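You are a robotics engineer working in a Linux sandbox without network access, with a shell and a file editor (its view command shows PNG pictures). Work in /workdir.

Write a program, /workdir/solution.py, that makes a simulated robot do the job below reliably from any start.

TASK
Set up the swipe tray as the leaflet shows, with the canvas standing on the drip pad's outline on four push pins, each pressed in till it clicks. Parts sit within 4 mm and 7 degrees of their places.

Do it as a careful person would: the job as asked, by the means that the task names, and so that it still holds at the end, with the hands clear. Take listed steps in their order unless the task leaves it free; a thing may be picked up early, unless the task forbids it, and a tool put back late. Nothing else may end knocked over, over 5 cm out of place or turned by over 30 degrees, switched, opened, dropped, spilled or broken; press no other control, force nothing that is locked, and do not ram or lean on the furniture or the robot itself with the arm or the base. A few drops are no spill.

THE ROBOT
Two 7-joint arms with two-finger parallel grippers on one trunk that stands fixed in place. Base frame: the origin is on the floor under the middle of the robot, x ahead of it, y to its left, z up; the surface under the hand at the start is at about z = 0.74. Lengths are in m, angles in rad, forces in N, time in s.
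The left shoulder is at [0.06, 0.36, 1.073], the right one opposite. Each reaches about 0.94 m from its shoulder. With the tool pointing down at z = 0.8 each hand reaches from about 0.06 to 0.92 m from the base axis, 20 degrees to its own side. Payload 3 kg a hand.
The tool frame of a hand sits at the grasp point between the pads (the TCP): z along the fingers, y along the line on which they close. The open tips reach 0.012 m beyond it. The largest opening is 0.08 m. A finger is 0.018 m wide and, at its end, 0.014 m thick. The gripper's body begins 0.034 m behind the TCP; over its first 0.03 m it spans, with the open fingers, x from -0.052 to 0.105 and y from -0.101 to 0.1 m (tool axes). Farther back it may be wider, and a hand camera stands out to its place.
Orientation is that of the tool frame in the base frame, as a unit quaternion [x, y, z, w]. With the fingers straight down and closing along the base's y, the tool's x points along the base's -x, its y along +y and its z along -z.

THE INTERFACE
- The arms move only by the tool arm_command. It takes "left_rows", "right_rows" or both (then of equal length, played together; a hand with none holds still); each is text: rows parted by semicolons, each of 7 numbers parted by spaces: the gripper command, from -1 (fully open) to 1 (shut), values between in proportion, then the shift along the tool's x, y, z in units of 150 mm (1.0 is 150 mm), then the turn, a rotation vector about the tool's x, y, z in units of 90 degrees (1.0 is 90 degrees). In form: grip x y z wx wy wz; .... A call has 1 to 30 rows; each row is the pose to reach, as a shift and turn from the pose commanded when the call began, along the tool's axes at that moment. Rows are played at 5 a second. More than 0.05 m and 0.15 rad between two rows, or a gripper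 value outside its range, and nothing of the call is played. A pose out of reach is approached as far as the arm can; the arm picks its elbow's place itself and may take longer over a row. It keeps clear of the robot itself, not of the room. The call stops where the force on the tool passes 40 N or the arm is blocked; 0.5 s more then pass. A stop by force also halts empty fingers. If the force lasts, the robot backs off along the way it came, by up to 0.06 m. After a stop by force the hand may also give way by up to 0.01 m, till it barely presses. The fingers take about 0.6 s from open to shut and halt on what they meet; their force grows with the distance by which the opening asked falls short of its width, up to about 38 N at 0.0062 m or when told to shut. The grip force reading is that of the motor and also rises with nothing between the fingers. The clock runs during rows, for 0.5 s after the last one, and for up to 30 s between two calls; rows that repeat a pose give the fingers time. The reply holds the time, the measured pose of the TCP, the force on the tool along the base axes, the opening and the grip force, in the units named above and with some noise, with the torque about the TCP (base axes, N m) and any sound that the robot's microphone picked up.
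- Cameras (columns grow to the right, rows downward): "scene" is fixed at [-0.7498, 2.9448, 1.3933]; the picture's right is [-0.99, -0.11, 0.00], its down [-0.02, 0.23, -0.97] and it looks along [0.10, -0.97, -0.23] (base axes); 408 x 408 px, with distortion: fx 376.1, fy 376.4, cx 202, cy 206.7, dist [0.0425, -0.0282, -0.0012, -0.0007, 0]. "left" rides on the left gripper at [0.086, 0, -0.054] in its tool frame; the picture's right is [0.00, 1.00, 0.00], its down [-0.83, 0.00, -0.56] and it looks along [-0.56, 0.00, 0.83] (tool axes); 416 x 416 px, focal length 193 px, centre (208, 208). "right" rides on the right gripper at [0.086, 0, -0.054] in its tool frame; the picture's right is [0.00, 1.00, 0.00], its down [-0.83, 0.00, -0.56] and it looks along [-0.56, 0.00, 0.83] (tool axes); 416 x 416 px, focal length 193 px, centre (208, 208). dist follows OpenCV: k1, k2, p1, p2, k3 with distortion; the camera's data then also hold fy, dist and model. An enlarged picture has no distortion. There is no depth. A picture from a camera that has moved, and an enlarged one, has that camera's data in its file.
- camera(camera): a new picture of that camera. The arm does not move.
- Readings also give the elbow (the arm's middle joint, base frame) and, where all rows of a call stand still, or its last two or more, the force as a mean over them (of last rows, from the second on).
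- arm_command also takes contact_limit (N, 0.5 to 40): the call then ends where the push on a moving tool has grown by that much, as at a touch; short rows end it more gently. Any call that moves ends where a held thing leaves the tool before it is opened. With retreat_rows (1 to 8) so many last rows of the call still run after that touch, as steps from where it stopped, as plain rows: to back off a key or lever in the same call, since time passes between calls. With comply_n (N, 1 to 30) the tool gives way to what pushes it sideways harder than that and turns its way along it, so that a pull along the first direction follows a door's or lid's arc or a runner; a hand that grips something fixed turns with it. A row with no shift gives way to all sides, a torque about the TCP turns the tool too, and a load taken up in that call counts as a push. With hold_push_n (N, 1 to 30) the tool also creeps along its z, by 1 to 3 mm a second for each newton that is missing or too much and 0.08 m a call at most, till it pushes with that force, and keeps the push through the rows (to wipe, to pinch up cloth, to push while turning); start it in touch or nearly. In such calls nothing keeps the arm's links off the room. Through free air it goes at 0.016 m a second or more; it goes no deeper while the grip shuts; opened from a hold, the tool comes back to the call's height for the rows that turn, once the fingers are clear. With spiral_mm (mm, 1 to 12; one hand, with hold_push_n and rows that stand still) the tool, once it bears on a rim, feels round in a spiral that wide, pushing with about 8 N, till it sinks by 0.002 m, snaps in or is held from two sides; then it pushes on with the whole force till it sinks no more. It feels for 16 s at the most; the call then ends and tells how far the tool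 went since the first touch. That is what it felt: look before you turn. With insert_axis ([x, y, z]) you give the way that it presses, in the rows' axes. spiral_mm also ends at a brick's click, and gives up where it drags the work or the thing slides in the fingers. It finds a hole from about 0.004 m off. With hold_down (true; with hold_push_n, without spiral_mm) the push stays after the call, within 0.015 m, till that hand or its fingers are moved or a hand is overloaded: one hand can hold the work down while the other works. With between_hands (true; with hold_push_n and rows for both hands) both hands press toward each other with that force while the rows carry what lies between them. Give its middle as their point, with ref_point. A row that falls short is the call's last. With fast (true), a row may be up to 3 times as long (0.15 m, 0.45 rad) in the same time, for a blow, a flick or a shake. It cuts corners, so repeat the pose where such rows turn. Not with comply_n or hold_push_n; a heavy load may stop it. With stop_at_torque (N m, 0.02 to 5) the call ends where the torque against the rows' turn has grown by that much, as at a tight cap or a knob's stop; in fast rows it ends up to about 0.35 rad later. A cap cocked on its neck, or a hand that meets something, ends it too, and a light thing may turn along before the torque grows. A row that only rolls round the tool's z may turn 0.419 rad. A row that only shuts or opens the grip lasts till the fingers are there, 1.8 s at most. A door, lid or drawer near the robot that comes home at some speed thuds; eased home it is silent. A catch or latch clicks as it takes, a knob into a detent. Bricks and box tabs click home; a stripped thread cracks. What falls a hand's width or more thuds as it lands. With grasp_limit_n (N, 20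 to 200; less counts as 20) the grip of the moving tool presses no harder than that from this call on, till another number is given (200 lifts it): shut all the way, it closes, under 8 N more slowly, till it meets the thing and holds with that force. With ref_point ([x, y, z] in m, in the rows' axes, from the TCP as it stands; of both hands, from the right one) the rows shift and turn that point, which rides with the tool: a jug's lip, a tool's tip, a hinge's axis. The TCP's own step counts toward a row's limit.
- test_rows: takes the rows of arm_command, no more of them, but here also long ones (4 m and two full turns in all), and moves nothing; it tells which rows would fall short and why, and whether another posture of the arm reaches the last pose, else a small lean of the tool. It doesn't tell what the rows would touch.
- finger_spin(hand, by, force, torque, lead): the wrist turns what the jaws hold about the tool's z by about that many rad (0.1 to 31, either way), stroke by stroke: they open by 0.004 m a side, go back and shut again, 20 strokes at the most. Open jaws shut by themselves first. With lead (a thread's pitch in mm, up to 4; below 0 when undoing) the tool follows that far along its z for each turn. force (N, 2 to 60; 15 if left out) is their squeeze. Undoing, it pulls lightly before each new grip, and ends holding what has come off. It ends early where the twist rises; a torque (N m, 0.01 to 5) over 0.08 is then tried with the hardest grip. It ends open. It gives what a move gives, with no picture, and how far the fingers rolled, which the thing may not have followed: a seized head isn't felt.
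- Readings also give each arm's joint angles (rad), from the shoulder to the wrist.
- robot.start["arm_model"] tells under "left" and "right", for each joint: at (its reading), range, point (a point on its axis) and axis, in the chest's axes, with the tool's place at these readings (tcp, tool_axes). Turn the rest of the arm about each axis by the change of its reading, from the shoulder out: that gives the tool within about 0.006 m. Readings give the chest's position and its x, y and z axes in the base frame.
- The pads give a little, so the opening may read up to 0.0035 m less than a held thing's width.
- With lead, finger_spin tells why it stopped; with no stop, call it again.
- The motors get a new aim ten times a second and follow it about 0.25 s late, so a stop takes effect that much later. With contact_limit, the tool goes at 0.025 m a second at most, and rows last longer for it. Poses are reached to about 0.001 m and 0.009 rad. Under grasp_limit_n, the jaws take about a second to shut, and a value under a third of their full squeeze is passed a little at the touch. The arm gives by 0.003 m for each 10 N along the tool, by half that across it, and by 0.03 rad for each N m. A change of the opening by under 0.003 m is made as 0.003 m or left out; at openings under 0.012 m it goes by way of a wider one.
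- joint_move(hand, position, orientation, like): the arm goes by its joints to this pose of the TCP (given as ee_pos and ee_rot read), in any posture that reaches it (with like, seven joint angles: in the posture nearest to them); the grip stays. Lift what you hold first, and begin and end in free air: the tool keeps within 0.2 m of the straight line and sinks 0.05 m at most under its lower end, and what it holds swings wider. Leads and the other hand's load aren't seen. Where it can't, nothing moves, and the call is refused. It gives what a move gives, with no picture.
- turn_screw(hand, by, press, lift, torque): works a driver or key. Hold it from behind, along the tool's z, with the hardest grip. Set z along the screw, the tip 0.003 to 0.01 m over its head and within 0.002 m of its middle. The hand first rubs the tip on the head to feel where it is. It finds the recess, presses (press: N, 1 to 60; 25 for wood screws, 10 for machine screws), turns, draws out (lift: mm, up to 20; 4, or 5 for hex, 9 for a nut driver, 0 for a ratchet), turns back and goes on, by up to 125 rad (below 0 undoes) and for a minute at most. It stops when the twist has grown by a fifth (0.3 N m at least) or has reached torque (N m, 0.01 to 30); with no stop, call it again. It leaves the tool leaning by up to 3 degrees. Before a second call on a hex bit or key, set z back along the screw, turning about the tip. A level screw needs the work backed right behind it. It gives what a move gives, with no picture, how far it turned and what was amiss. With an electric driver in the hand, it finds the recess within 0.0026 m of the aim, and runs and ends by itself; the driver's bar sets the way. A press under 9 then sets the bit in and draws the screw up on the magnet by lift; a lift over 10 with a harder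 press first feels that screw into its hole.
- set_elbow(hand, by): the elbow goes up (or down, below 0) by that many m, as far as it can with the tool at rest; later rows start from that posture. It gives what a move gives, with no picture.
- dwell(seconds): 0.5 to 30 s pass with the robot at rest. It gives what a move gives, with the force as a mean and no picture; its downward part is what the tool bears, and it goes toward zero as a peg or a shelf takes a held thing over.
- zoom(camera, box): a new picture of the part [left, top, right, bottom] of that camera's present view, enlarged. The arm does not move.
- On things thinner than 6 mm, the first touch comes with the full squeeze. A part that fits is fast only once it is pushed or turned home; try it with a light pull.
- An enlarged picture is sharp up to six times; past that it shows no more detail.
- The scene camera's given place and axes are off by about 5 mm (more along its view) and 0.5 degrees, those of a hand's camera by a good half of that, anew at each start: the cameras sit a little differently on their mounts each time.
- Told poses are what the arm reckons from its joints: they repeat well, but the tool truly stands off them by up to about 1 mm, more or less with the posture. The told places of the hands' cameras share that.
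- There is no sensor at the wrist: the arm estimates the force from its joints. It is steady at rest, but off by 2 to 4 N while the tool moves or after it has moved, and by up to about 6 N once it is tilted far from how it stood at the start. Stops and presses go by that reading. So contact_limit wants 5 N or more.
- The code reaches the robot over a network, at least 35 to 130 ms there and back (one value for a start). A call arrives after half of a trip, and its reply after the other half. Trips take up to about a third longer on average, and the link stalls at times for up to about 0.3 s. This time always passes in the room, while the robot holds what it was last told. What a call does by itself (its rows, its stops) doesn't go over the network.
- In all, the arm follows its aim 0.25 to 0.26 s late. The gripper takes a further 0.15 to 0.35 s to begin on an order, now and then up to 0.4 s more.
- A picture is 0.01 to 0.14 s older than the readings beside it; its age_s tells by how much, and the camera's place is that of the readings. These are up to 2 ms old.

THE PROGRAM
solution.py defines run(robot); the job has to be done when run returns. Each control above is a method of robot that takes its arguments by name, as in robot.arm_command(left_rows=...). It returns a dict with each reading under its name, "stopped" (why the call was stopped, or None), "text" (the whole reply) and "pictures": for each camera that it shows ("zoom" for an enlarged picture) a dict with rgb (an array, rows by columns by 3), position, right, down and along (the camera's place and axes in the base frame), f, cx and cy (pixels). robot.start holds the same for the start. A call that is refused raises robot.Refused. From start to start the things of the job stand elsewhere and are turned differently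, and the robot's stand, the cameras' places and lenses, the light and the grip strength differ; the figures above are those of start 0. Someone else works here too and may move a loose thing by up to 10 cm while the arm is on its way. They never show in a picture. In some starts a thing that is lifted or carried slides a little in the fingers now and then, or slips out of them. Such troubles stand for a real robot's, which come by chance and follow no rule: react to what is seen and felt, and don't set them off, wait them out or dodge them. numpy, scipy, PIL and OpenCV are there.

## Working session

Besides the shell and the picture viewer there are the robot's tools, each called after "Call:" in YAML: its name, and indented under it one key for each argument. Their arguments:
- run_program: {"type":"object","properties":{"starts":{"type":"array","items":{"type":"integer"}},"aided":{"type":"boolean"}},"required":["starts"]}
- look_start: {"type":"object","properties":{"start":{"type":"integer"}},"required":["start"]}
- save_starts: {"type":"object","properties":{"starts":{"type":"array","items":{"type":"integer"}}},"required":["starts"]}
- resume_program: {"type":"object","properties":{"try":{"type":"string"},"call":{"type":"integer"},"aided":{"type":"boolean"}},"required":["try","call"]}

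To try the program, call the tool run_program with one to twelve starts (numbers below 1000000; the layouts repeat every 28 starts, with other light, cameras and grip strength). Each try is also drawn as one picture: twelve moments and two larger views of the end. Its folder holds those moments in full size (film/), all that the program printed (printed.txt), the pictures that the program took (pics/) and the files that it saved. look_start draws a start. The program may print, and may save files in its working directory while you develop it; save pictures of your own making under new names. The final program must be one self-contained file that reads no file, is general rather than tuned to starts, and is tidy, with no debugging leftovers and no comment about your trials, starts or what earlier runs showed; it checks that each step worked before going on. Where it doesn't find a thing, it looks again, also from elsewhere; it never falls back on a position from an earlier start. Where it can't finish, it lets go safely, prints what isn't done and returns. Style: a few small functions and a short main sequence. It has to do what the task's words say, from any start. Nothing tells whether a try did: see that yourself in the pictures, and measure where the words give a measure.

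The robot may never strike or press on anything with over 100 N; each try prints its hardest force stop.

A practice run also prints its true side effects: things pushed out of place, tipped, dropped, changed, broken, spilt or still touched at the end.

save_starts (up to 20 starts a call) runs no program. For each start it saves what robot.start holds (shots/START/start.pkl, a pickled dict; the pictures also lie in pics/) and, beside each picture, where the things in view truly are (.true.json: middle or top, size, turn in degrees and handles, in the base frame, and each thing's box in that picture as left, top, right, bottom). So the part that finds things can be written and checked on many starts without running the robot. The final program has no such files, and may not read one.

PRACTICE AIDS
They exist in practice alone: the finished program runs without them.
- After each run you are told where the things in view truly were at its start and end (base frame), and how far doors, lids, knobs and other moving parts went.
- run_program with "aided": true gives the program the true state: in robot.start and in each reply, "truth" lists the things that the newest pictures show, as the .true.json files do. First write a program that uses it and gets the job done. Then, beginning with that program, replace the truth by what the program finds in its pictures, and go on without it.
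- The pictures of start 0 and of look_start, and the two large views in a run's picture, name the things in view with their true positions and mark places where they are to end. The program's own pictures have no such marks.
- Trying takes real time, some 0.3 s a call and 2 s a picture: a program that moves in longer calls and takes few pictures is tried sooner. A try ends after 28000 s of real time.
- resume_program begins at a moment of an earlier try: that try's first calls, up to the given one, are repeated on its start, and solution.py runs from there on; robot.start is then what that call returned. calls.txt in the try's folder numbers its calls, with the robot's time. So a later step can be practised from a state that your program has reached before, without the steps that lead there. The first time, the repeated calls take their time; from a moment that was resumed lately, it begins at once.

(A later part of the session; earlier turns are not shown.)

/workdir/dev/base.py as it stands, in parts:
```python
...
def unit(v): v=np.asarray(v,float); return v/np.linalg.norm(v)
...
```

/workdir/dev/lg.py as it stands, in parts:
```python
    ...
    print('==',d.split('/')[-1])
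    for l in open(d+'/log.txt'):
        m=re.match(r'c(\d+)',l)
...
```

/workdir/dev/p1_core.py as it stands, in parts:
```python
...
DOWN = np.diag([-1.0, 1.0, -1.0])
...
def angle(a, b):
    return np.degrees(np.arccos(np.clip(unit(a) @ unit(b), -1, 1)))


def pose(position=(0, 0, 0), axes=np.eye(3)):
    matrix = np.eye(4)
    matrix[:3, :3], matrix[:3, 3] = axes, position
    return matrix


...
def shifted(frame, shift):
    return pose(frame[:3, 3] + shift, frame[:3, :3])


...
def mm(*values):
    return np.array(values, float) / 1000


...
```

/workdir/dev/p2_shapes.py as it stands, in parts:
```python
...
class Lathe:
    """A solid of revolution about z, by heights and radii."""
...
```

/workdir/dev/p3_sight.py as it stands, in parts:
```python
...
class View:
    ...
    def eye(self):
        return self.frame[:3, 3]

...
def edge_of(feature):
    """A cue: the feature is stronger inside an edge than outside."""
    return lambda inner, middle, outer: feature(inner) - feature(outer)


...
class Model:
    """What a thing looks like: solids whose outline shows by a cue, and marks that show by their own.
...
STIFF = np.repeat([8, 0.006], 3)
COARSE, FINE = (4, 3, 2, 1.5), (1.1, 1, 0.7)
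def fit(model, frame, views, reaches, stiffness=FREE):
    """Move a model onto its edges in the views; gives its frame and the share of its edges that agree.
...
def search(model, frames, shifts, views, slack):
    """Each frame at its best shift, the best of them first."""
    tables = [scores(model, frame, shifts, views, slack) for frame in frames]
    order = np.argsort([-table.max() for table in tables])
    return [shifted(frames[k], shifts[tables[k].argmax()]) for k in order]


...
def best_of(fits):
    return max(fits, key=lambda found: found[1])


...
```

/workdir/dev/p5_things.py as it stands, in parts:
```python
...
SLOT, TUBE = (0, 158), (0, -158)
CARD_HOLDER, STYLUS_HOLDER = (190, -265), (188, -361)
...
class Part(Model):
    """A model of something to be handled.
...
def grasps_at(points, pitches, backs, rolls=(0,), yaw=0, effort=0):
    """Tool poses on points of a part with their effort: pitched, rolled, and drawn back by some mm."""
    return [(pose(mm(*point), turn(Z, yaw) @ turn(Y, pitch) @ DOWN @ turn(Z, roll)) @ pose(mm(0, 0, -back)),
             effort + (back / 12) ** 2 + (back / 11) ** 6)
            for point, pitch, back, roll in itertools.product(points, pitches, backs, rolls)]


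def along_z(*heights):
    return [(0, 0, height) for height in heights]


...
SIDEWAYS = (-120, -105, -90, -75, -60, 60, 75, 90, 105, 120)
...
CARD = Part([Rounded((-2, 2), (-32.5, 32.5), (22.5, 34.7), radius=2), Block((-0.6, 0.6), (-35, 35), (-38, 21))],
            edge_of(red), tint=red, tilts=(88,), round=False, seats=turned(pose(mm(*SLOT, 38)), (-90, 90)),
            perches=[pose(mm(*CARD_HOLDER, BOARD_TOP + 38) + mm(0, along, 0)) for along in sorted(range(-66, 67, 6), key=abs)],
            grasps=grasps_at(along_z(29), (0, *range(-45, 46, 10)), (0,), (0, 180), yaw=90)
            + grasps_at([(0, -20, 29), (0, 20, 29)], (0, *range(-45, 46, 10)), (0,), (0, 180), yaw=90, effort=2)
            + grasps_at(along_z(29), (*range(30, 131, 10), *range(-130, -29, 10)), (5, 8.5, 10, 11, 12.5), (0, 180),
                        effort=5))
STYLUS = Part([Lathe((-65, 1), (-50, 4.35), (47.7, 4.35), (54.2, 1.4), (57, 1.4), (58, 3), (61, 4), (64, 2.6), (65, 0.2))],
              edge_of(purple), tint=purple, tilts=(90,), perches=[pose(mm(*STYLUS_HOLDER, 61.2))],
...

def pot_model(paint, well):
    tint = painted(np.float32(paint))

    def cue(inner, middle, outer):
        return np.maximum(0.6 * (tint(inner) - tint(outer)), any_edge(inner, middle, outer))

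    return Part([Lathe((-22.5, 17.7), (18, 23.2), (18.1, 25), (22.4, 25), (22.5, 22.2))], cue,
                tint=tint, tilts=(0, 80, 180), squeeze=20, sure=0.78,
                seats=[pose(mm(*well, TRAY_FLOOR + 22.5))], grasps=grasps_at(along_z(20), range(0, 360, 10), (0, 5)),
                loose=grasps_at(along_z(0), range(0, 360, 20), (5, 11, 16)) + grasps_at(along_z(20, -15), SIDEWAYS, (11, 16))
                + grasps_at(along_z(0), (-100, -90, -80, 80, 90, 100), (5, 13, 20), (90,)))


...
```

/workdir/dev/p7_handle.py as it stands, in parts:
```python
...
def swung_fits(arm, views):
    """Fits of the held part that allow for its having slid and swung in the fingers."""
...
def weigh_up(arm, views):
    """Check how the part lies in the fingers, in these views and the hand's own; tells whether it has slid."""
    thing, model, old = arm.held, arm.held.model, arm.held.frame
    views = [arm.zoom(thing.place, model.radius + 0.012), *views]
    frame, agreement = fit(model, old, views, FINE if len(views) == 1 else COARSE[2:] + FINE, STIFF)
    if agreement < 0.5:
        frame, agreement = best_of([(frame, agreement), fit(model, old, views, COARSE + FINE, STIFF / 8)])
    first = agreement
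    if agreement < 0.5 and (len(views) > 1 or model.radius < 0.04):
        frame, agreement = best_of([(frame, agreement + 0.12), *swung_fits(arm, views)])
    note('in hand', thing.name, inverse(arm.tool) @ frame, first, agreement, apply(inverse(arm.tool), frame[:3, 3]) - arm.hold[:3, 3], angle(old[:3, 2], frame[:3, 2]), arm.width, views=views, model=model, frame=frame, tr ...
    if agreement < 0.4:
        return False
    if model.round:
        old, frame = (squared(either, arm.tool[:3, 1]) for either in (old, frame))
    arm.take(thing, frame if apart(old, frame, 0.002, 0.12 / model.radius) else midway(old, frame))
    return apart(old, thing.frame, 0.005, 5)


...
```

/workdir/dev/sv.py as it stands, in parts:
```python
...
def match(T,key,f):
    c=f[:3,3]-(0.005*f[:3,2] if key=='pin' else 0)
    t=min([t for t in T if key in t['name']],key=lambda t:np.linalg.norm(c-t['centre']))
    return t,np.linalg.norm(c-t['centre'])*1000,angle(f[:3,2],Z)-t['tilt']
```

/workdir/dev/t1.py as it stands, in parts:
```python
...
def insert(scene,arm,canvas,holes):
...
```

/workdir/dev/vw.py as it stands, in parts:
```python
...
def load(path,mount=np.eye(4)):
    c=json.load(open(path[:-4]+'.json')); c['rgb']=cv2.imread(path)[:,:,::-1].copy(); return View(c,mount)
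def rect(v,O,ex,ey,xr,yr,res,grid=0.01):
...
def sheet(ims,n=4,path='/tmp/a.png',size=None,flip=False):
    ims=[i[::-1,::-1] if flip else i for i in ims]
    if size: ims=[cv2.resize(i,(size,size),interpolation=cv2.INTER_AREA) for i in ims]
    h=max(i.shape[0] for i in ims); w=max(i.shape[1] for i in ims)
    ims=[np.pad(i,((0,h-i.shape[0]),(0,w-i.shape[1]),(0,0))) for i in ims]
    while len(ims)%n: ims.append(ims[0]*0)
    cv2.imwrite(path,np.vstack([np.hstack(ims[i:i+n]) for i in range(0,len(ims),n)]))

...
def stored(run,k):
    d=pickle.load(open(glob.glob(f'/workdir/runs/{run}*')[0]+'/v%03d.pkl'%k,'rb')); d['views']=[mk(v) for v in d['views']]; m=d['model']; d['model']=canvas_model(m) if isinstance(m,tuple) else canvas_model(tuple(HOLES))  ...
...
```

View /tmp/a.png

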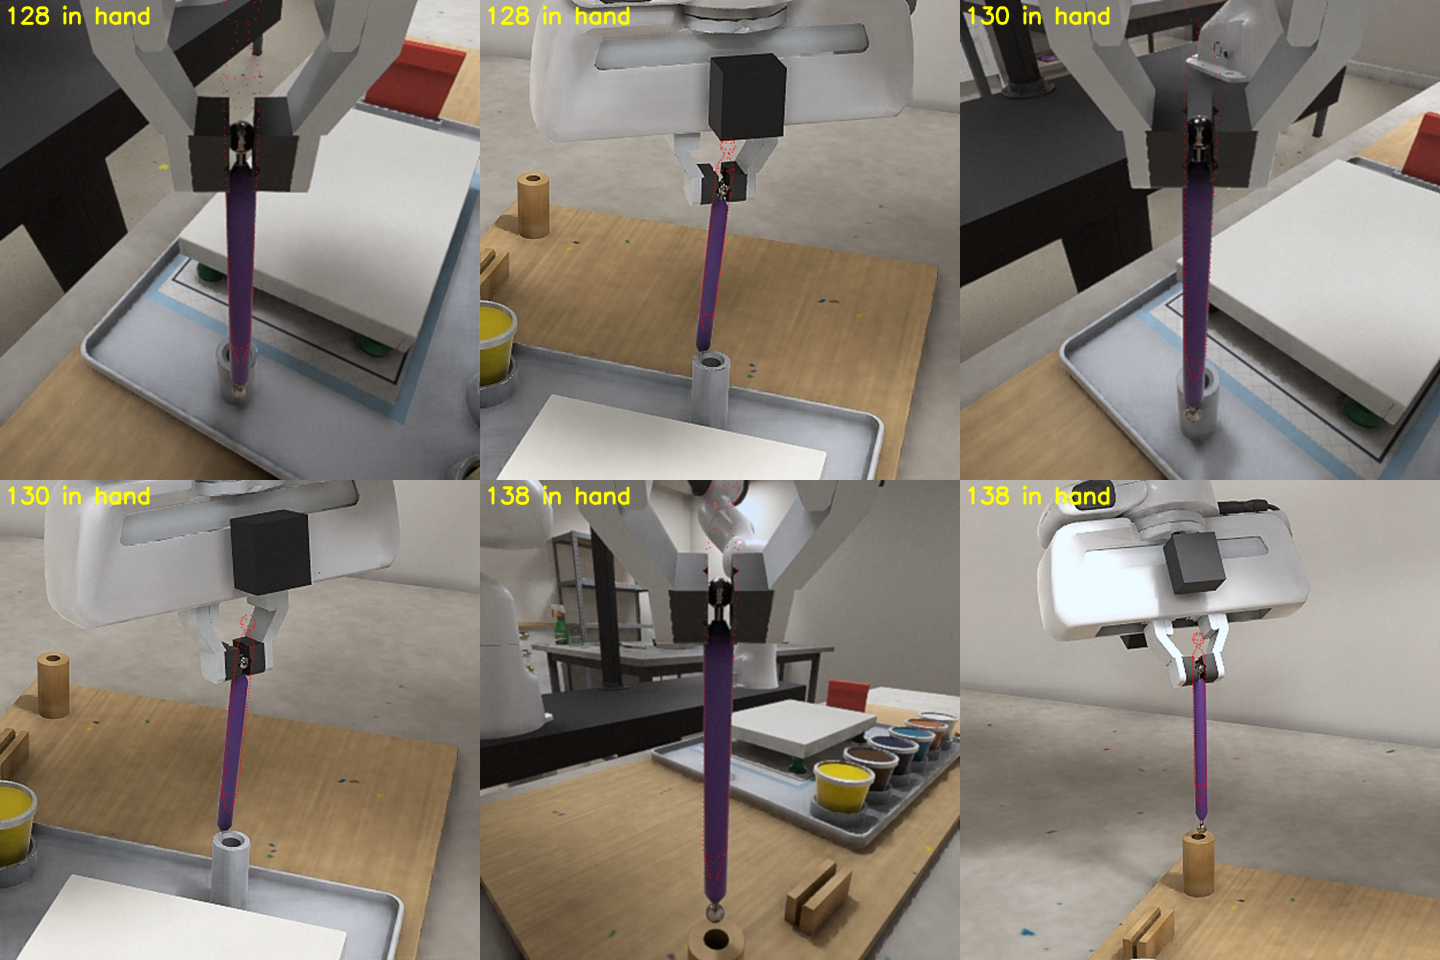

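```bash
cd /workdir && python3 - <<'E'
from dev.st import *
ims=[]
for k in (138,150,153,155):
    d=stored('035_start111',k)
    t=[t for t in d['truth'][0] if 'stylus' in t['name'] and 'holder' not in t['name']]
    print(k,t)
for k in (150,155):
    d=stored('035_start111',k); f=d['frame']
    for v in d['views']:
        ax=f[:3,2]; side=unit(np.cross(ax,f[:3,3]-v.eye))
        ims.append(rect(v,f[:3,3],ax,side,(-.075,.075),(-.012,.012),0.0001,grid=0.01))
sheet(ims,1)
E
ls start0/pics shots | head -30
```

```text
138 [{'name': 'dotting stylus', 'centre': [0.663, -0.445, 0.864], 'size': [0.009, 0.009, 0.13], 'yaw': -52.0, 'tilt': 3, 'foot_top_z': [0.799, 0.929]}]
150 [{'name': 'dotting stylus', 'centre': [0.509, -0.151, 0.799], 'size': [0.009, 0.009, 0.13], 'yaw': -62.0, 'tilt': 90, 'foot_top_z': [0.792, 0.805]}]
153 [{'name': 'dotting stylus', 'centre': [0.479, -0.246, 0.877], 'size': [0.009, 0.009, 0.13], 'yaw': 146.0, 'tilt': 6, 'foot_top_z': [0.812, 0.943]}]
155 [{'name': 'dotting stylus', 'centre': [0.477, -0.244, 0.877], 'size': [0.009, 0.009, 0.13], 'yaw': 131.0, 'tilt': 0, 'foot_top_z': [0.812, 0.942]}]
shots:
0
1
10
11
12
13
14
15
16
17
18
19
2
20
21
22
23
24
25
26
27
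3
4
5
6
7
8
9
```

View /tmp/a.png

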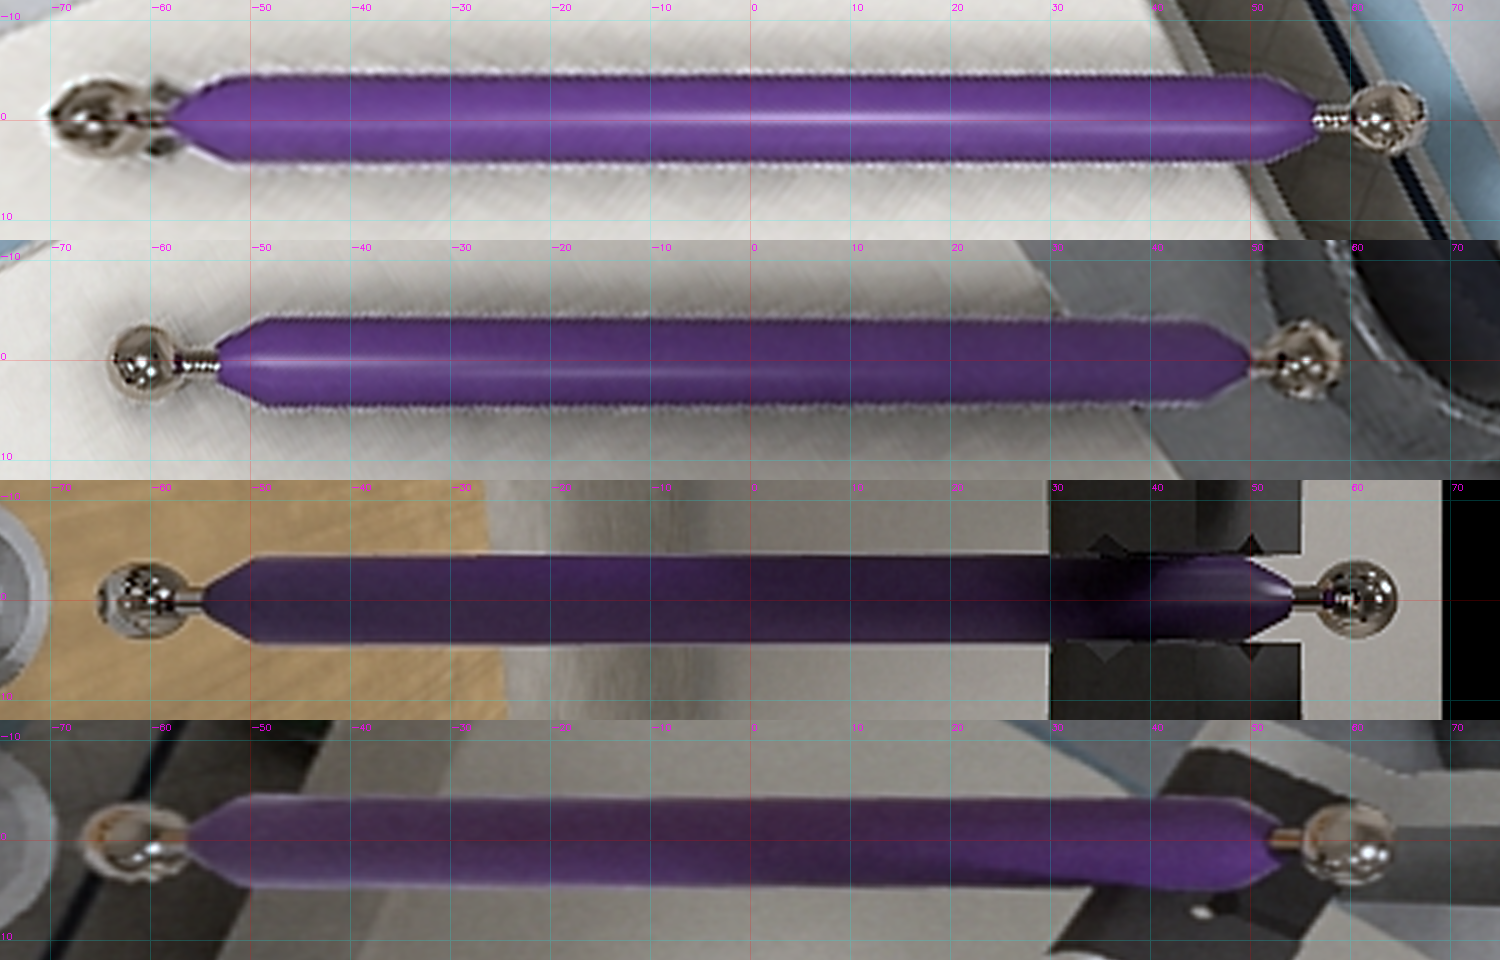

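```bash
cd /workdir && cp -r dev dev_bak_035 && grep -h "stylus" runs/0*/log.txt | grep -o "tilt 1[0-9][0-9]/" | sort | uniq -c; cat > /tmp/s1.py <<'E'
import sys; sys.path.insert(0,'/workdir')
from dev.st import *
import re
END=((49, 4.35), (54.3, 1.3), (57, 1.3), (58.2, 3), (61, 4), (64, 2.6), (65, 0.2))
NEW=Model([Lathe(*[(-h,r) for h,r in END[::-1]],*END)],edge_of(purple))
def err(d,name,f):
    c=[t for t in d['truth'][0] if name in t['name'] and 'holder' not in t['name']]
    if not c: return None
    mid=f[:3,3]; t=min(c,key=lambda t:np.linalg.norm(np.array(t['centre'])-mid))
    return '%4.1f(z%5.1f)/%2.0f'%(np.linalg.norm(mid-t['centre'])*1000,(mid-t['centre'])[2]*1000,angle(f[:3,2],Z)-t.get('tilt',0))
for r in sorted(glob.glob('runs/03[3-5]*')):
    for l in open(r+'/log.txt'):
        m=re.match(r'c\d+ in hand (%s) .*#(\d+)$'%sys.argv[1],l.strip())
        if not m or 'ERR' not in l: continue
        d=stored(r[5:],int(m.group(2))); v=d['views']; new,old=d['frames']; out=[]; M=NEW if sys.argv[1]=='stylus' else CARD
        for mod in (d['model'],M):
            f,a=fit(mod,old,v,COARSE[2:]+FINE,STIFF); out+=[err(d,sys.argv[1],f),'%.2f'%a]
        s,=search(M,[f],-mm(*range(-6,35,2))[:,None]*f[:3,2],v,0.0015)
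        g,b=fit(M,s,v,COARSE[2:]+FINE,STIFF)
        print(r[5:],m.group(2),len(v),*out,'| %.0f'%((s-f)[2,3]*1000),err(d,sys.argv[1],g),'%.2f'%b,flush=True)
E
python3 /tmp/s1.py stylus > /tmp/o1 & python3 /tmp/s1.py card > /tmp/o2; wait; cat /tmp/o1; echo; cat /tmp/o2
```

```text
      2 tilt 177/
      4 tilt 180/
033_start100 126 2  1.7(z  0.9)/ 0 0.61  1.7(z  0.8)/ 0 0.65 | 2  3.0(z  2.6)/ 0 0.61
033_start101 140 2  0.8(z  0.6)/ 1 0.59  0.8(z  0.6)/ 0 0.62 | 2  2.4(z  2.3)/ 0 0.57
033_start102 127 2  1.0(z  0.5)/-0 0.62  1.0(z  0.4)/-1 0.62 | 2  2.3(z  2.1)/-0 0.57
033_start103 116 2  0.6(z  0.5)/ 0 0.65  0.6(z  0.4)/ 0 0.69 | 2  2.2(z  2.1)/ 0 0.63
033_start104 151 2  1.2(z  0.7)/ 0 0.61  1.0(z  0.5)/ 0 0.59 | 0  1.0(z  0.4)/ 0 0.60
033_start105 123 2  0.9(z  0.8)/-1 0.61  0.6(z  0.5)/-1 0.60 | 0  0.5(z  0.4)/-1 0.61
033_start106 130 2  0.4(z  0.0)/ 0 0.57  0.4(z -0.2)/ 0 0.56 | -2  1.7(z -1.7)/ 1 0.61
033_start107 118 2  0.5(z  0.2)/ 0 0.56  0.5(z  0.1)/ 0 0.56 | 2  1.8(z  1.7)/ 0 0.52
034_start108 112 2  0.6(z -0.4)/ 0 0.58  0.7(z -0.5)/ 0 0.62 | 0  0.6(z -0.5)/ 0 0.63
034_start109 122 2  0.4(z -0.2)/ 1 0.62  0.5(z -0.2)/ 0 0.63 | 2  1.5(z  1.4)/ 1 0.60
034_start110 114 2  0.8(z -0.5)/ 0 0.64  0.8(z -0.5)/ 0 0.63 | 2  1.3(z  1.2)/ 0 0.59
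034_start111 146 2  0.9(z -0.4)/-0 0.58  0.8(z -0.6)/ 0 0.62 | 0  1.0(z -0.7)/ 0 0.63
034_start112 124 2  0.6(z -0.1)/ 1 0.59  0.8(z -0.2)/ 0 0.64 | 0  0.8(z -0.3)/ 0 0.63
034_start113 122 2  0.7(z  0.5)/ 0 0.61  0.7(z  0.3)/ 0 0.61 | 0  0.7(z  0.1)/ 0 0.61
034_start114 130 2  1.7(z  1.1)/ 0 0.58  1.5(z  0.7)/ 0 0.59 | 0  1.4(z  0.5)/ 0 0.59
034_start115 103 2  0.5(z -0.4)/ 0 0.60  0.8(z -0.7)/ 0 0.62 | 2  1.1(z  1.0)/ 1 0.52
034_start116 118 2  0.6(z  0.6)/ 0 0.62  0.4(z  0.4)/ 0 0.62 | 2  2.1(z  2.1)/ 1 0.62
034_start117 147 2  1.2(z  0.4)/ 0 0.57  1.0(z  0.2)/ 0 0.60 | 2  2.0(z  1.7)/ 0 0.55
035_start111 128 2 29.3(z 29.0)/-8 0.40 29.3(z 29.0)/-8 0.38 | -32  5.0(z -3.0)/-8 0.45
035_start111 130 2 28.3(z 27.3)/-5 0.39 28.1(z 27.2)/-5 0.41 | 6 33.8(z 33.1)/-4 0.44
035_start111 132 2 27.0(z 25.9)/-4 0.34 27.0(z 25.9)/-4 0.30 | -34 11.0(z -8.1)/-4 0.39
035_start111 134 2 26.9(z 25.9)/-6 0.34 26.8(z 25.8)/-6 0.33 | -34 10.9(z -8.1)/-4 0.41
035_start111 136 2 26.1(z 25.1)/-5 0.30 26.1(z 25.1)/-6 0.27 | -30  8.4(z -5.0)/-5 0.36
035_start111 138 2 23.6(z 23.5)/-2 0.62 23.6(z 23.5)/-2 0.55 | -22  1.8(z  1.5)/-1 0.68
035_start111 144 2 35.2(z 21.1)/-25 0.15 35.2(z 21.2)/-25 0.14 | -8 31.2(z 13.1)/-24 0.18
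035_start111 153 2  3.8(z  1.2)/-6 0.46  3.8(z  1.1)/-5 0.40 | 0  3.6(z  1.0)/-5 0.42
035_start111 155 2  0.8(z  0.6)/ 0 0.65  0.6(z  0.5)/ 0 0.66 | -2  1.3(z -1.2)/ 0 0.61
035_start113 123 2  0.5(z  0.2)/ 0 0.61  0.5(z  0.1)/ 0 0.62 | 0  0.4(z -0.0)/ 0 0.63
035_start117 109 2  1.6(z  1.0)/ 1 0.60  1.3(z  0.8)/ 0 0.60 | 2  2.8(z  2.6)/ 0 0.54
035_start118 112 2  1.5(z  0.5)/ 0 0.62  1.2(z  0.2)/ 0 0.62 | 0  1.1(z  0.0)/ 0 0.62
035_start119 134 2  0.6(z  0.6)/-0 0.62  0.4(z  0.4)/-0 0.66 | 0  0.5(z  0.4)/-0 0.66
035_start120 110 2  0.6(z  0.4)/ 1 0.58  0.3(z  0.2)/ 0 0.61 | 0  0.4(z  0.2)/ 0 0.61
035_start121 113 2  1.0(z -0.9)/ 0 0.62  1.1(z -0.9)/ 0 0.63 | 2  1.0(z  0.7)/ 1 0.60
035_start122 109 2  0.7(z  0.5)/ 0 0.60  0.7(z  0.4)/ 1 0.65 | 0  0.7(z  0.4)/ 1 0.65
035_start123 111 2  1.3(z  0.1)/ 0 0.62  1.4(z -0.2)/ 0 0.61 | 2  2.2(z  1.5)/ 1 0.56

033_start100 121 2  1.0(z  0.9)/ 0 0.50  1.0(z  0.9)/ 0 0.50 | 2  2.9(z  2.8)/-0 0.49
033_start101 135 2  0.8(z  0.3)/ 0 0.51  0.8(z  0.3)/ 0 0.51 | 0  0.9(z  0.3)/ 1 0.52
033_start102 122 2  1.6(z  0.7)/-1 0.45  1.6(z  0.7)/-1 0.45 | 0  1.6(z  0.8)/-0 0.47
033_start103 111 2  1.6(z  1.3)/ 0 0.55  1.6(z  1.3)/ 0 0.55 | -2  1.0(z -0.6)/ 0 0.53
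033_start104 146 2  1.4(z  1.2)/ 0 0.52  1.4(z  1.2)/ 0 0.52 | 0  1.4(z  1.3)/ 0 0.52
033_start105 118 2  2.1(z  0.5)/ 1 0.57  2.1(z  0.5)/ 1 0.57 | 0  2.1(z  0.5)/ 2 0.56
033_start106 125 2  0.9(z -0.1)/ 0 0.41  0.9(z -0.1)/ 0 0.41 | -2  2.4(z -2.1)/ 1 0.52
033_start107 113 2  1.1(z  0.9)/ 0 0.52  1.1(z  0.9)/ 0 0.52 | -2  1.3(z -1.1)/ 0 0.56
033_start107 133 2  5.3(z  0.0)/-1 0.43  5.3(z  0.0)/-1 0.43 | 2  5.6(z  1.8)/-1 0.45
034_start108 107 2  0.8(z  0.4)/ 1 0.48  0.8(z  0.4)/ 1 0.48 | 2  2.5(z  2.3)/ 1 0.42
034_start109 117 2  1.3(z -1.1)/ 0 0.33  1.3(z -1.1)/ 0 0.33 | 2  1.2(z  1.0)/ 0 0.29
034_start110 109 1  1.3(z -1.2)/ 0 0.78  1.3(z -1.2)/ 0 0.78 | 2  1.0(z  0.7)/ 1 0.79
034_start111 141 2  0.5(z -0.4)/-0 0.73  0.5(z -0.4)/-0 0.73 | 0  0.7(z -0.6)/-0 0.73
034_start112 119 2  1.6(z -0.7)/ 1 0.48  1.6(z -0.7)/ 1 0.48 | 0  2.1(z -0.8)/ 1 0.51
034_start113 111 2  9.7(z  8.8)/-6 0.33  9.7(z  8.8)/-6 0.33 | -30 21.6(z-21.2)/-7 0.43
034_start113 113 2 14.8(z-11.7)/-15 0.40 14.8(z-11.7)/-15 0.40 | -8 21.6(z-19.6)/-15 0.48
034_start113 117 2  0.1(z  0.1)/-1 0.58  0.1(z  0.1)/-1 0.58 | 0  0.6(z  0.5)/ 0 0.63
034_start114 125 2  1.1(z  1.1)/ 1 0.46  1.1(z  1.1)/ 1 0.46 | -2  1.1(z -1.0)/ 1 0.49
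034_start115 98 2  0.5(z -0.2)/ 0 0.57  0.5(z -0.2)/ 0 0.57 | -2  2.2(z -2.1)/ 0 0.61
034_start116 113 2  1.0(z  1.0)/ 1 0.59  1.0(z  1.0)/ 1 0.59 | 0  0.9(z  0.9)/ 1 0.59
034_start117 142 2  1.3(z  0.1)/ 0 0.54  1.3(z  0.1)/ 0 0.54 | 0  1.3(z  0.2)/ 0 0.55
035_start111 123 2  0.1(z -0.1)/ 1 0.38  0.1(z -0.1)/ 1 0.38 | 0  0.4(z -0.1)/ 1 0.42
035_start113 118 2  0.5(z  0.4)/ 1 0.37  0.5(z  0.4)/ 1 0.37 | 0  0.5(z  0.4)/ 1 0.37
035_start117 104 2  1.4(z  1.2)/-1 0.59  1.4(z  1.2)/-1 0.59 | 0  1.5(z  1.3)/-1 0.59
035_start118 107 2  1.4(z  1.3)/-1 0.38  1.4(z  1.3)/-1 0.38 | 2  3.2(z  3.1)/-0 0.39
035_start119 129 2  1.1(z -0.6)/-0 0.64  1.1(z -0.6)/-0 0.64 | 0  1.2(z -0.5)/ 0 0.64
035_start120 103 2  1.0(z  0.3)/ 0 0.28  1.0(z  0.3)/ 0 0.28 | 0  1.1(z  0.3)/ 1 0.35
035_start120 105 2  5.0(z -0.1)/-4 0.54  5.0(z -0.1)/-4 0.54 | 0  5.2(z  0.0)/-4 0.53
035_start121 108 2  1.4(z -1.1)/-0 0.38  1.4(z -1.1)/-0 0.38 | 0  1.5(z -1.1)/ 0 0.43
035_start122 104 2  0.4(z  0.1)/ 0 0.38  0.4(z  0.1)/ 0 0.38 | 2  2.0(z  2.0)/ 0 0.42
035_start123 106 2  0.8(z -0.1)/ 0 0.50  0.8(z -0.1)/ 0 0.50 | 0  1.1(z -0.0)/ 0 0.48
```

```bash
cd /workdir && grep "stylus" runs/0*/log.txt | grep "tilt 1[0-9][0-9]/" | cut -c1-250; python3 - <<'E'
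import json,glob
for f in sorted(glob.glob('shots/0/pics/*.true.json'))[:3]:
    for t in json.load(open(f)):
        if isinstance(t,dict) and 'stylus' in t.get('name',''): print(f,t)
E
```

```text
runs/032_start79/log.txt:c755 in hand stylus [-14.2 -0.1 15.1 | tilt 110.4 dir -0.0 yaw 0.0] 0.5991 0.5991 [-0.3, -0.1, -0.3] 0.2563 0.008 ERR [1.0, 0.1, 0.3] [0.6, 0.1, 0.5] tilt 180/0.3/0.1 #148
runs/032_start79/log.txt:c764 inspect stylus [378.9 -93.0 816.0 | tilt 0.6 dir -2.8 yaw 0.1] 0.5391 [-0.0, -0.6, -2.7] [0.54] ERR [-0.1, -0.0, -2.0] [-0.1, 0.6, 0.7] tilt 180/0.6/0.1 #149
runs/032_start79/log.txt:c812 inspect stylus [378.4 -92.8 817.0 | tilt 0.3 dir -27.9 yaw 0.2] 0.5878 [0.2, 0.4, 0.1] [0.59] ERR [-0.6, 0.2, -1.0] [-0.8, -0.2, -1.1] tilt 180/0.3/0.6 #161
runs/032_start80/log.txt:c1465 in hand stylus [-14.6 0.1 14.3 | tilt 109.7 dir 0.3 yaw 0.4] 0.6056 0.6056 [-0.1, -0.1, 0.0] 0.3515 0.0081 ERR [0.6, 1.2, 1.1] [0.5, 1.3, 1.1] tilt 180/0.6/0.3 #291
runs/032_start80/log.txt:c1474 inspect stylus [526.9 -244.9 816.9 | tilt 2.5 dir -153.0 yaw -0.1] 0.5308 [-1.0, -0.4, -1.5] [0.53] ERR [-2.1, 0.1, -1.1] [-1.1, 0.5, 0.4] tilt 177/2.5/0.1 #292
runs/032_start80/log.txt:c1522 inspect stylus [526.9 -244.6 817.0 | tilt 2.8 dir -154.6 yaw -0.1] 0.5654 [0.0, 0.1, 0.0] [0.57] ERR [-2.1, 0.4, -1.0] [-2.1, 0.3, -1.0] tilt 177/2.8/2.5 #304
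```

```bash
cd /workdir && python3 - <<'E'
from dev.st import *
ims=[]
for r,k in (('032_start79',148),('032_start80',291),('035_start111',155)):
    d=stored(r,k); f=d['frame']
    for v in d['views']:
        ax=f[:3,2]; side=unit(np.cross(ax,f[:3,3]-v.eye))
        ims.append(rect(v,f[:3,3],ax,side,(-.07,.07),(-.007,.007),0.0001,grid=0.01))
sheet(ims,1)
E
```

```text
(no output)
```

View /tmp/a.png

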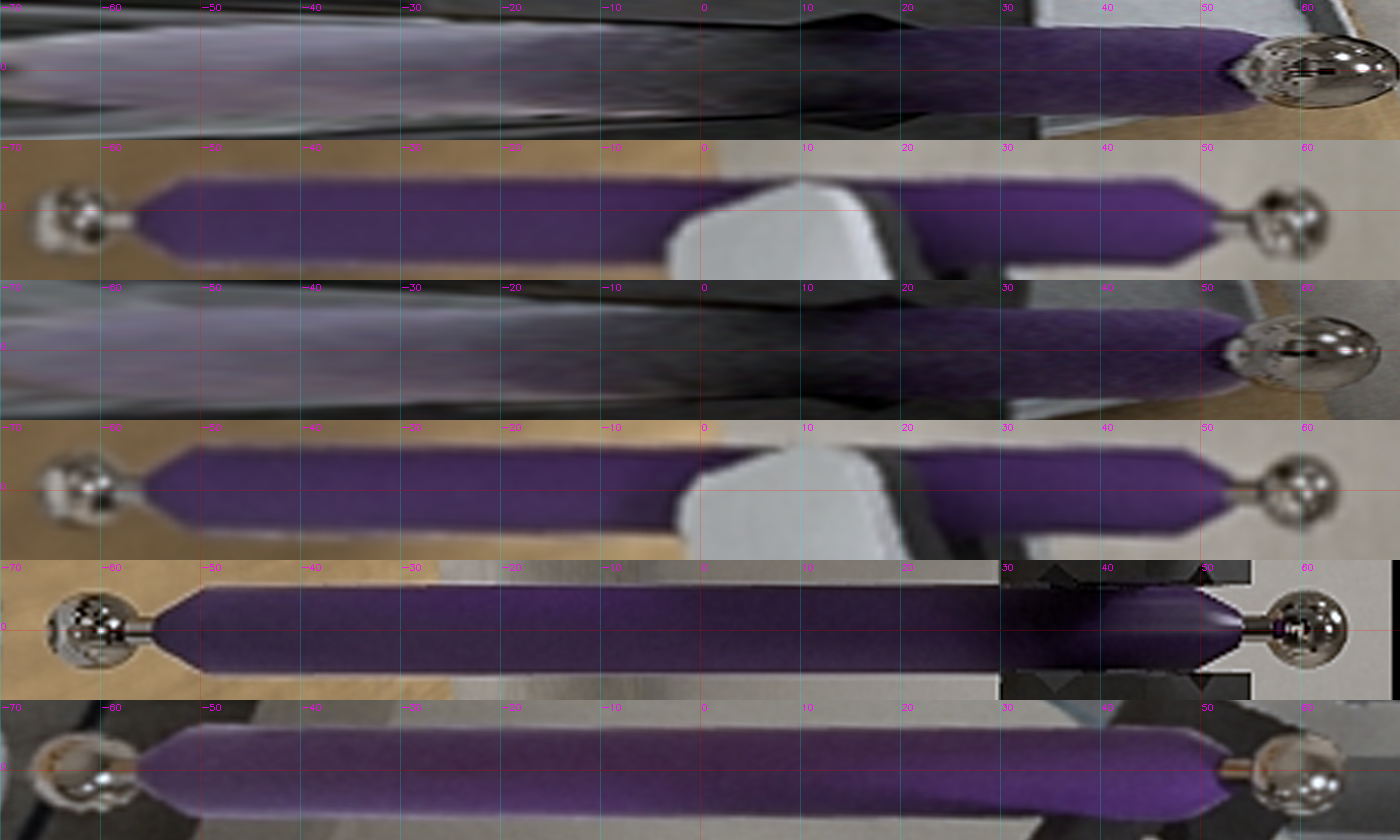

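```bash
cd /workdir && python3 - <<'E'
from dev.ed import *
sub('p5_things.py','STYLUS = Part(','\n\ndef pot_model','''STYLUS_END = np.array([(49, 4.35), (54.3, 1.3), (57, 1.3), (58.2, 3), (61, 4), (64, 2.6), (65, 0.2)])
STYLUS = Part([Lathe(*STYLUS_END[::-1] * [-1, 1], *STYLUS_END)],
              edge_of(purple), tint=purple, tilts=(90,), perches=[pose(mm(*STYLUS_HOLDER, 61.2))],
              seats=[pose(mm(*TUBE, 65), axes) for axes in (np.eye(3), DOWN)],
              grasps=grasps_at(along_z(35, 15), range(-90, 91, 10), (0, 9.5))
              + grasps_at(along_z(-35, -15), range(90, 271, 10), (0, 9.5), effort=0.1),
              loose=grasps_at(along_z(40, 20, 0, -20, -40), SIDEWAYS, (5, 9.5, 10.8)))
''')
E
cat > /tmp/s2.py <<'E'
import sys; sys.path.insert(0,'/workdir')
from dev.st import *
import re
def err(d,name,f):
    c=[t for t in d['truth'][0] if name in t['name'] and 'holder' not in t['name']]
    if not c: return None
    mid=f[:3,3]; t=min(c,key=lambda t:np.linalg.norm(np.array(t['centre'])-mid))
    return '%4.1f/%2.0f'%(np.linalg.norm(mid-t['centre'])*1000,angle(f[:3,2],Z)-t.get('tilt',0))
M=STYLUS; n=0
for r in sorted(glob.glob('runs/03[2-5]*')):
    for l in open(r+'/log.txt'):
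        m=re.match(r'c\d+ in hand (stylus) .*#(\d+)$',l.strip())
        if not m or 'ERR' not in l: continue
        n+=1
        if n%2!=int(sys.argv[1]): continue
        d=stored(r[5:],int(m.group(2))); v=d['views']; new,old0=d['frames']; out=[]
        for up in (0,6,12,25) if 'start111' not in r else (0,):
            old=shifted(old0,up/1000*old0[:3,2])
            f,a=fit(M,old,v,COARSE[2:]+FINE,STIFF)
            if a<0.5: f,a=best_of([(f,a),fit(M,old,v,COARSE+FINE,STIFF/8)])
            g,b=best_of(fit(M,f@pose(mm(0,0,-down)),v,COARSE+FINE,STIFF/8) for down in range(5,31,4))
            out+=['|',err(d,'stylus',f),'%.2f'%a,err(d,'stylus',g),'%+.2f'%(b-a)]
        print(r[5:],m.group(2),len(v),*out,flush=True)
E
python3 /tmp/s2.py 0 > /tmp/o1 & time python3 /tmp/s2.py 1 > /tmp/o2; wait; cat /tmp/o1 /tmp/o2 | sort
```

```text
032_start79 148 2 |  1.1/-180 0.60  2.8/-180 -0.00 |  6.5/-180 0.47  3.6/-179 +0.14 | 10.2/-180 0.41  3.7/-179 +0.17 | 24.6/-179 0.35  1.8/-180 +0.24
032_start80 291 2 |  1.6/-179 0.61  1.4/-180 +0.00 |  6.3/-180 0.48  1.2/-180 +0.14 | 11.5/-180 0.47  1.6/-179 +0.15 | 25.1/-179 0.38  1.4/-179 +0.24
032_start82 139 2 |  5.4/ 1 0.44 21.3/ 0 +0.08 |  7.9/ 1 0.37  1.5/ 0 +0.32 | 13.9/ 1 0.42 11.0/ 1 +0.03 | 25.4/ 2 0.37  1.6/ 1 +0.31
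033_start100 126 2 |  1.7/ 0 0.65  1.4/ 0 +0.03 |  6.9/ 0 0.58  1.5/ 0 +0.09 | 12.7/ 1 0.59  1.4/ 0 +0.08 | 23.2/ 1 0.54  1.6/ 0 +0.13
033_start101 140 2 |  0.8/ 0 0.62 20.9/ 1 -0.07 |  6.5/ 0 0.51  0.8/ 0 +0.11 | 12.4/ 0 0.54  1.0/ 0 +0.08 | 22.7/ 0 0.49  1.0/ 1 +0.13
033_start102 127 2 |  1.0/-1 0.62  1.3/-1 +0.01 |  6.4/-0 0.55  1.1/-1 +0.08 | 12.2/-1 0.57  1.2/-1 +0.06 | 25.4/-0 0.50  1.2/-1 +0.12
033_start103 116 2 |  0.6/ 0 0.69 11.5/ 0 -0.08 |  6.3/ 1 0.58  0.1/ 0 +0.12 | 12.2/ 0 0.61  0.3/ 0 +0.09 | 25.3/ 0 0.53  0.2/ 0 +0.16
033_start104 151 2 |  1.0/ 0 0.59  1.1/ 0 +0.01 |  6.7/ 0 0.54  1.0/ 0 +0.08 | 12.6/ 0 0.53  1.0/ 0 +0.08 | 22.9/ 3 0.49  1.5/ 0 +0.11
033_start105 123 2 |  0.6/-1 0.60  0.7/-1 +0.02 |  6.7/-1 0.52  0.6/-1 +0.09 | 12.6/-1 0.54  1.0/-1 +0.07 | 25.7/-1 0.52  0.7/-1 +0.08
033_start106 130 2 |  0.4/ 0 0.56  2.7/ 3 -0.00 |  6.0/ 0 0.51  1.0/ 0 +0.11 | 11.8/ 1 0.52  1.2/ 0 +0.10 | 21.8/ 0 0.55  1.5/ 1 +0.07
033_start107 118 2 |  0.5/ 0 0.56  3.8/ 1 -0.04 |  6.6/ 0 0.53  1.0/ 0 +0.03 | 11.3/ 0 0.48  0.8/ 0 +0.08 | 22.9/ 0 0.42  0.8/ 0 +0.14
034_start108 112 2 |  0.7/ 0 0.62 11.7/ 1 -0.09 |  5.4/ 0 0.51  0.7/ 1 +0.13 | 11.5/ 1 0.52  0.9/ 0 +0.11 | 21.7/ 1 0.53  1.0/ 0 +0.11
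034_start109 122 2 |  0.5/ 0 0.63 17.8/ 1 -0.09 |  5.6/ 1 0.54  0.8/ 0 +0.09 | 11.7/ 0 0.56  0.6/ 0 +0.07 | 24.6/ 0 0.47  0.9/ 0 +0.16
034_start110 114 2 |  0.8/ 0 0.63  4.7/ 0 -0.05 |  5.3/ 0 0.57  1.0/ 0 +0.07 | 11.3/ 0 0.60  0.8/ 0 +0.03 | 21.5/ 1 0.50  0.9/ 0 +0.13
034_start111 146 2 |  0.8/ 0 0.62  2.7/ 2 -0.07
034_start112 124 2 |  0.8/ 0 0.64  3.5/ 3 -0.10 |  5.8/ 1 0.53  0.9/ 0 +0.11 | 11.7/ 0 0.52  1.0/ 1 +0.12 | 22.5/ 0 0.50  1.0/ 1 +0.14
034_start113 122 2 |  0.7/ 0 0.61 16.3/ 0 -0.11 |  6.6/ 0 0.52  0.6/ 0 +0.11 | 12.4/ 0 0.52  0.6/ 0 +0.11 | 21.6/ 1 0.46  0.8/ 0 +0.16
034_start114 130 2 |  1.5/ 0 0.59  1.8/ 0 -0.00 |  7.0/ 1 0.52  1.4/ 1 +0.07 | 12.7/ 1 0.56  2.7/ 1 +0.04 | 23.4/ 1 0.52  1.6/ 1 +0.07
034_start115 103 2 |  0.8/ 0 0.62  1.8/ 0 -0.00 |  4.4/ 0 0.51  1.4/ 0 +0.12 | 11.3/ 0 0.51  1.1/ 0 +0.11 | 24.5/ 0 0.42  1.4/ 0 +0.21
034_start116 118 2 |  0.4/ 0 0.62 20.4/ 1 -0.04 |  6.3/ 0 0.56  0.3/ 0 +0.06 | 12.1/ 0 0.57  1.1/ 0 +0.06 | 25.2/ 0 0.54  2.5/ 0 +0.08
034_start117 147 2 |  1.0/ 0 0.60  1.6/ 1 +0.01 |  6.4/ 1 0.52  1.4/ 0 +0.09 | 12.1/ 0 0.56  1.2/ 0 +0.04 | 25.3/ 0 0.52  1.5/ 1 +0.09
035_start111 128 2 | 29.3/-1 0.56  0.8/-0 +0.05
035_start111 130 2 | 26.4/ 0 0.60  0.6/ 1 +0.07
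035_start111 132 2 | 24.7/-0 0.51  1.5/-0 +0.10
035_start111 134 2 | 24.9/-0 0.49  1.3/ 0 +0.14
035_start111 136 2 | 23.2/ 1 0.53  1.4/ 0 +0.12
035_start111 138 2 | 23.6/-2 0.55  1.4/ 1 +0.23
035_start111 144 2 | 35.5/-24 0.16 28.4/-24 +0.03
035_start111 153 2 |  0.9/-0 0.69  2.5/-0 -0.04
035_start111 155 2 |  0.6/ 0 0.66  2.7/ 0 -0.07
035_start113 123 2 |  0.5/ 0 0.62 11.3/ 1 -0.10 |  6.1/ 1 0.52  0.5/ 0 +0.11 | 12.1/ 1 0.51  0.4/ 0 +0.11 | 21.4/ 1 0.46  0.6/ 0 +0.16
035_start117 109 2 |  1.3/ 0 0.60 16.2/ 1 -0.02 |  7.0/ 1 0.54  1.1/ 1 +0.10 | 12.8/ 1 0.55  1.1/ 0 +0.09 | 25.9/ 0 0.53  1.1/ 1 +0.11
035_start118 112 2 |  1.2/ 0 0.62  1.5/ 1 +0.02 |  6.7/ 1 0.55  1.3/ 0 +0.10 | 12.4/ 0 0.54  1.5/ 1 +0.10 | 25.5/ 0 0.53  1.3/ 0 +0.11
035_start119 134 2 |  0.4/-0 0.66 19.8/-0 -0.11 |  6.4/-0 0.57  0.9/-0 +0.08 | 12.4/ 0 0.57  0.8/-0 +0.04 | 25.3/-0 0.52  0.6/-0 +0.10
035_start120 110 2 |  0.3/ 0 0.61  1.6/ 3 -0.04 |  5.6/ 3 0.54  1.1/ 1 +0.06 | 12.2/ 0 0.52  0.5/ 0 +0.09 | 22.6/ 1 0.53  0.6/ 0 +0.08
035_start121 113 2 |  1.1/ 0 0.63 22.2/ 0 -0.07 |  4.8/ 0 0.54  1.6/ 0 +0.10 | 10.9/ 1 0.52  1.5/ 0 +0.11 | 23.9/ 0 0.51  1.6/ 0 +0.13
035_start122 109 2 |  0.7/ 1 0.65 16.1/ 2 -0.07 |  6.2/ 0 0.54  0.5/ 1 +0.10 | 12.1/ 1 0.54  0.7/ 1 +0.11 | 25.1/ 0 0.54  0.8/ 1 +0.12
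035_start123 111 2 |  1.4/ 0 0.61  2.1/ 1 +0.03 |  6.1/ 0 0.55  1.9/ 1 +0.09 | 11.8/ 1 0.55  1.8/ 1 +0.08 | 22.5/ 1 0.49  1.9/ 1 +0.14
real	0m13.060s
user	0m25.878s
sys	0m0.080s
```

```bash
cd /workdir && python3 - <<'E'
from dev.ed import *
rep('p7_handle.py','''        frame, agreement = best_of([(frame, agreement + 0.12), *swung_fits(arm, views)])
''','''        swung = best_of(swung_fits(arm, views))
        frame, agreement = swung if swung[1] > agreement + 0.12 else (frame, agreement)
    if model is STYLUS:
        slid = [fit(model, frame @ pose(along * Z), views, COARSE + FINE, STIFF / 8) for along in mm(*range(-30, 31, 3))]
        frame, agreement = best_of([(frame, agreement + 0.025), *slid])
''')
rep('p7_handle.py','''    if agreement < 0.4:
        return False
    if model.round:
        old, frame''','''    if agreement < 0.28:
        return False
    if model.round:
        old, frame''')
rep('p7_handle.py','swung[1] > agreement + 0.12','swung[1] > max(agreement + 0.12, 0.4)')
E
sed -n '/^def weigh_up/,/^# ---/p' dev/p7_handle.py
```

```text
def weigh_up(arm, views):
    """Check how the part lies in the fingers, in these views and the hand's own; tells whether it has slid."""
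    thing, model, old = arm.held, arm.held.model, arm.held.frame
    views = [arm.zoom(thing.place, model.radius + 0.012), *views]
    frame, agreement = fit(model, old, views, FINE if len(views) == 1 else COARSE[2:] + FINE, STIFF)
    if agreement < 0.5:
        frame, agreement = best_of([(frame, agreement), fit(model, old, views, COARSE + FINE, STIFF / 8)])
    first = agreement
    if agreement < 0.5 and (len(views) > 1 or model.radius < 0.04):
        swung = best_of(swung_fits(arm, views))
        frame, agreement = swung if swung[1] > max(agreement + 0.12, 0.4) else (frame, agreement)
    if model is STYLUS:
        slid = [fit(model, frame @ pose(along * Z), views, COARSE + FINE, STIFF / 8) for along in mm(*range(-30, 31, 3))]
        frame, agreement = best_of([(frame, agreement + 0.025), *slid])
    note('in hand', thing.name, inverse(arm.tool) @ frame, first, agreement, apply(inverse(arm.tool), frame[:3, 3]) - arm.hold[:3, 3], angle(old[:3, 2], frame[:3, 2]), arm.width, views=views, model=model, frame=frame, truth=(thing.name, frame, old))
    if agreement < 0.28:
        return False
    if model.round:
        old, frame = (squared(either, arm.tool[:3, 1]) for either in (old, frame))
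    arm.take(thing, frame if apart(old, frame, 0.002, 0.12 / model.radius) else midway(old, frame))
    return apart(old, thing.frame, 0.005, 5)


# ---------------------------------------------------------------- picking and placing
```

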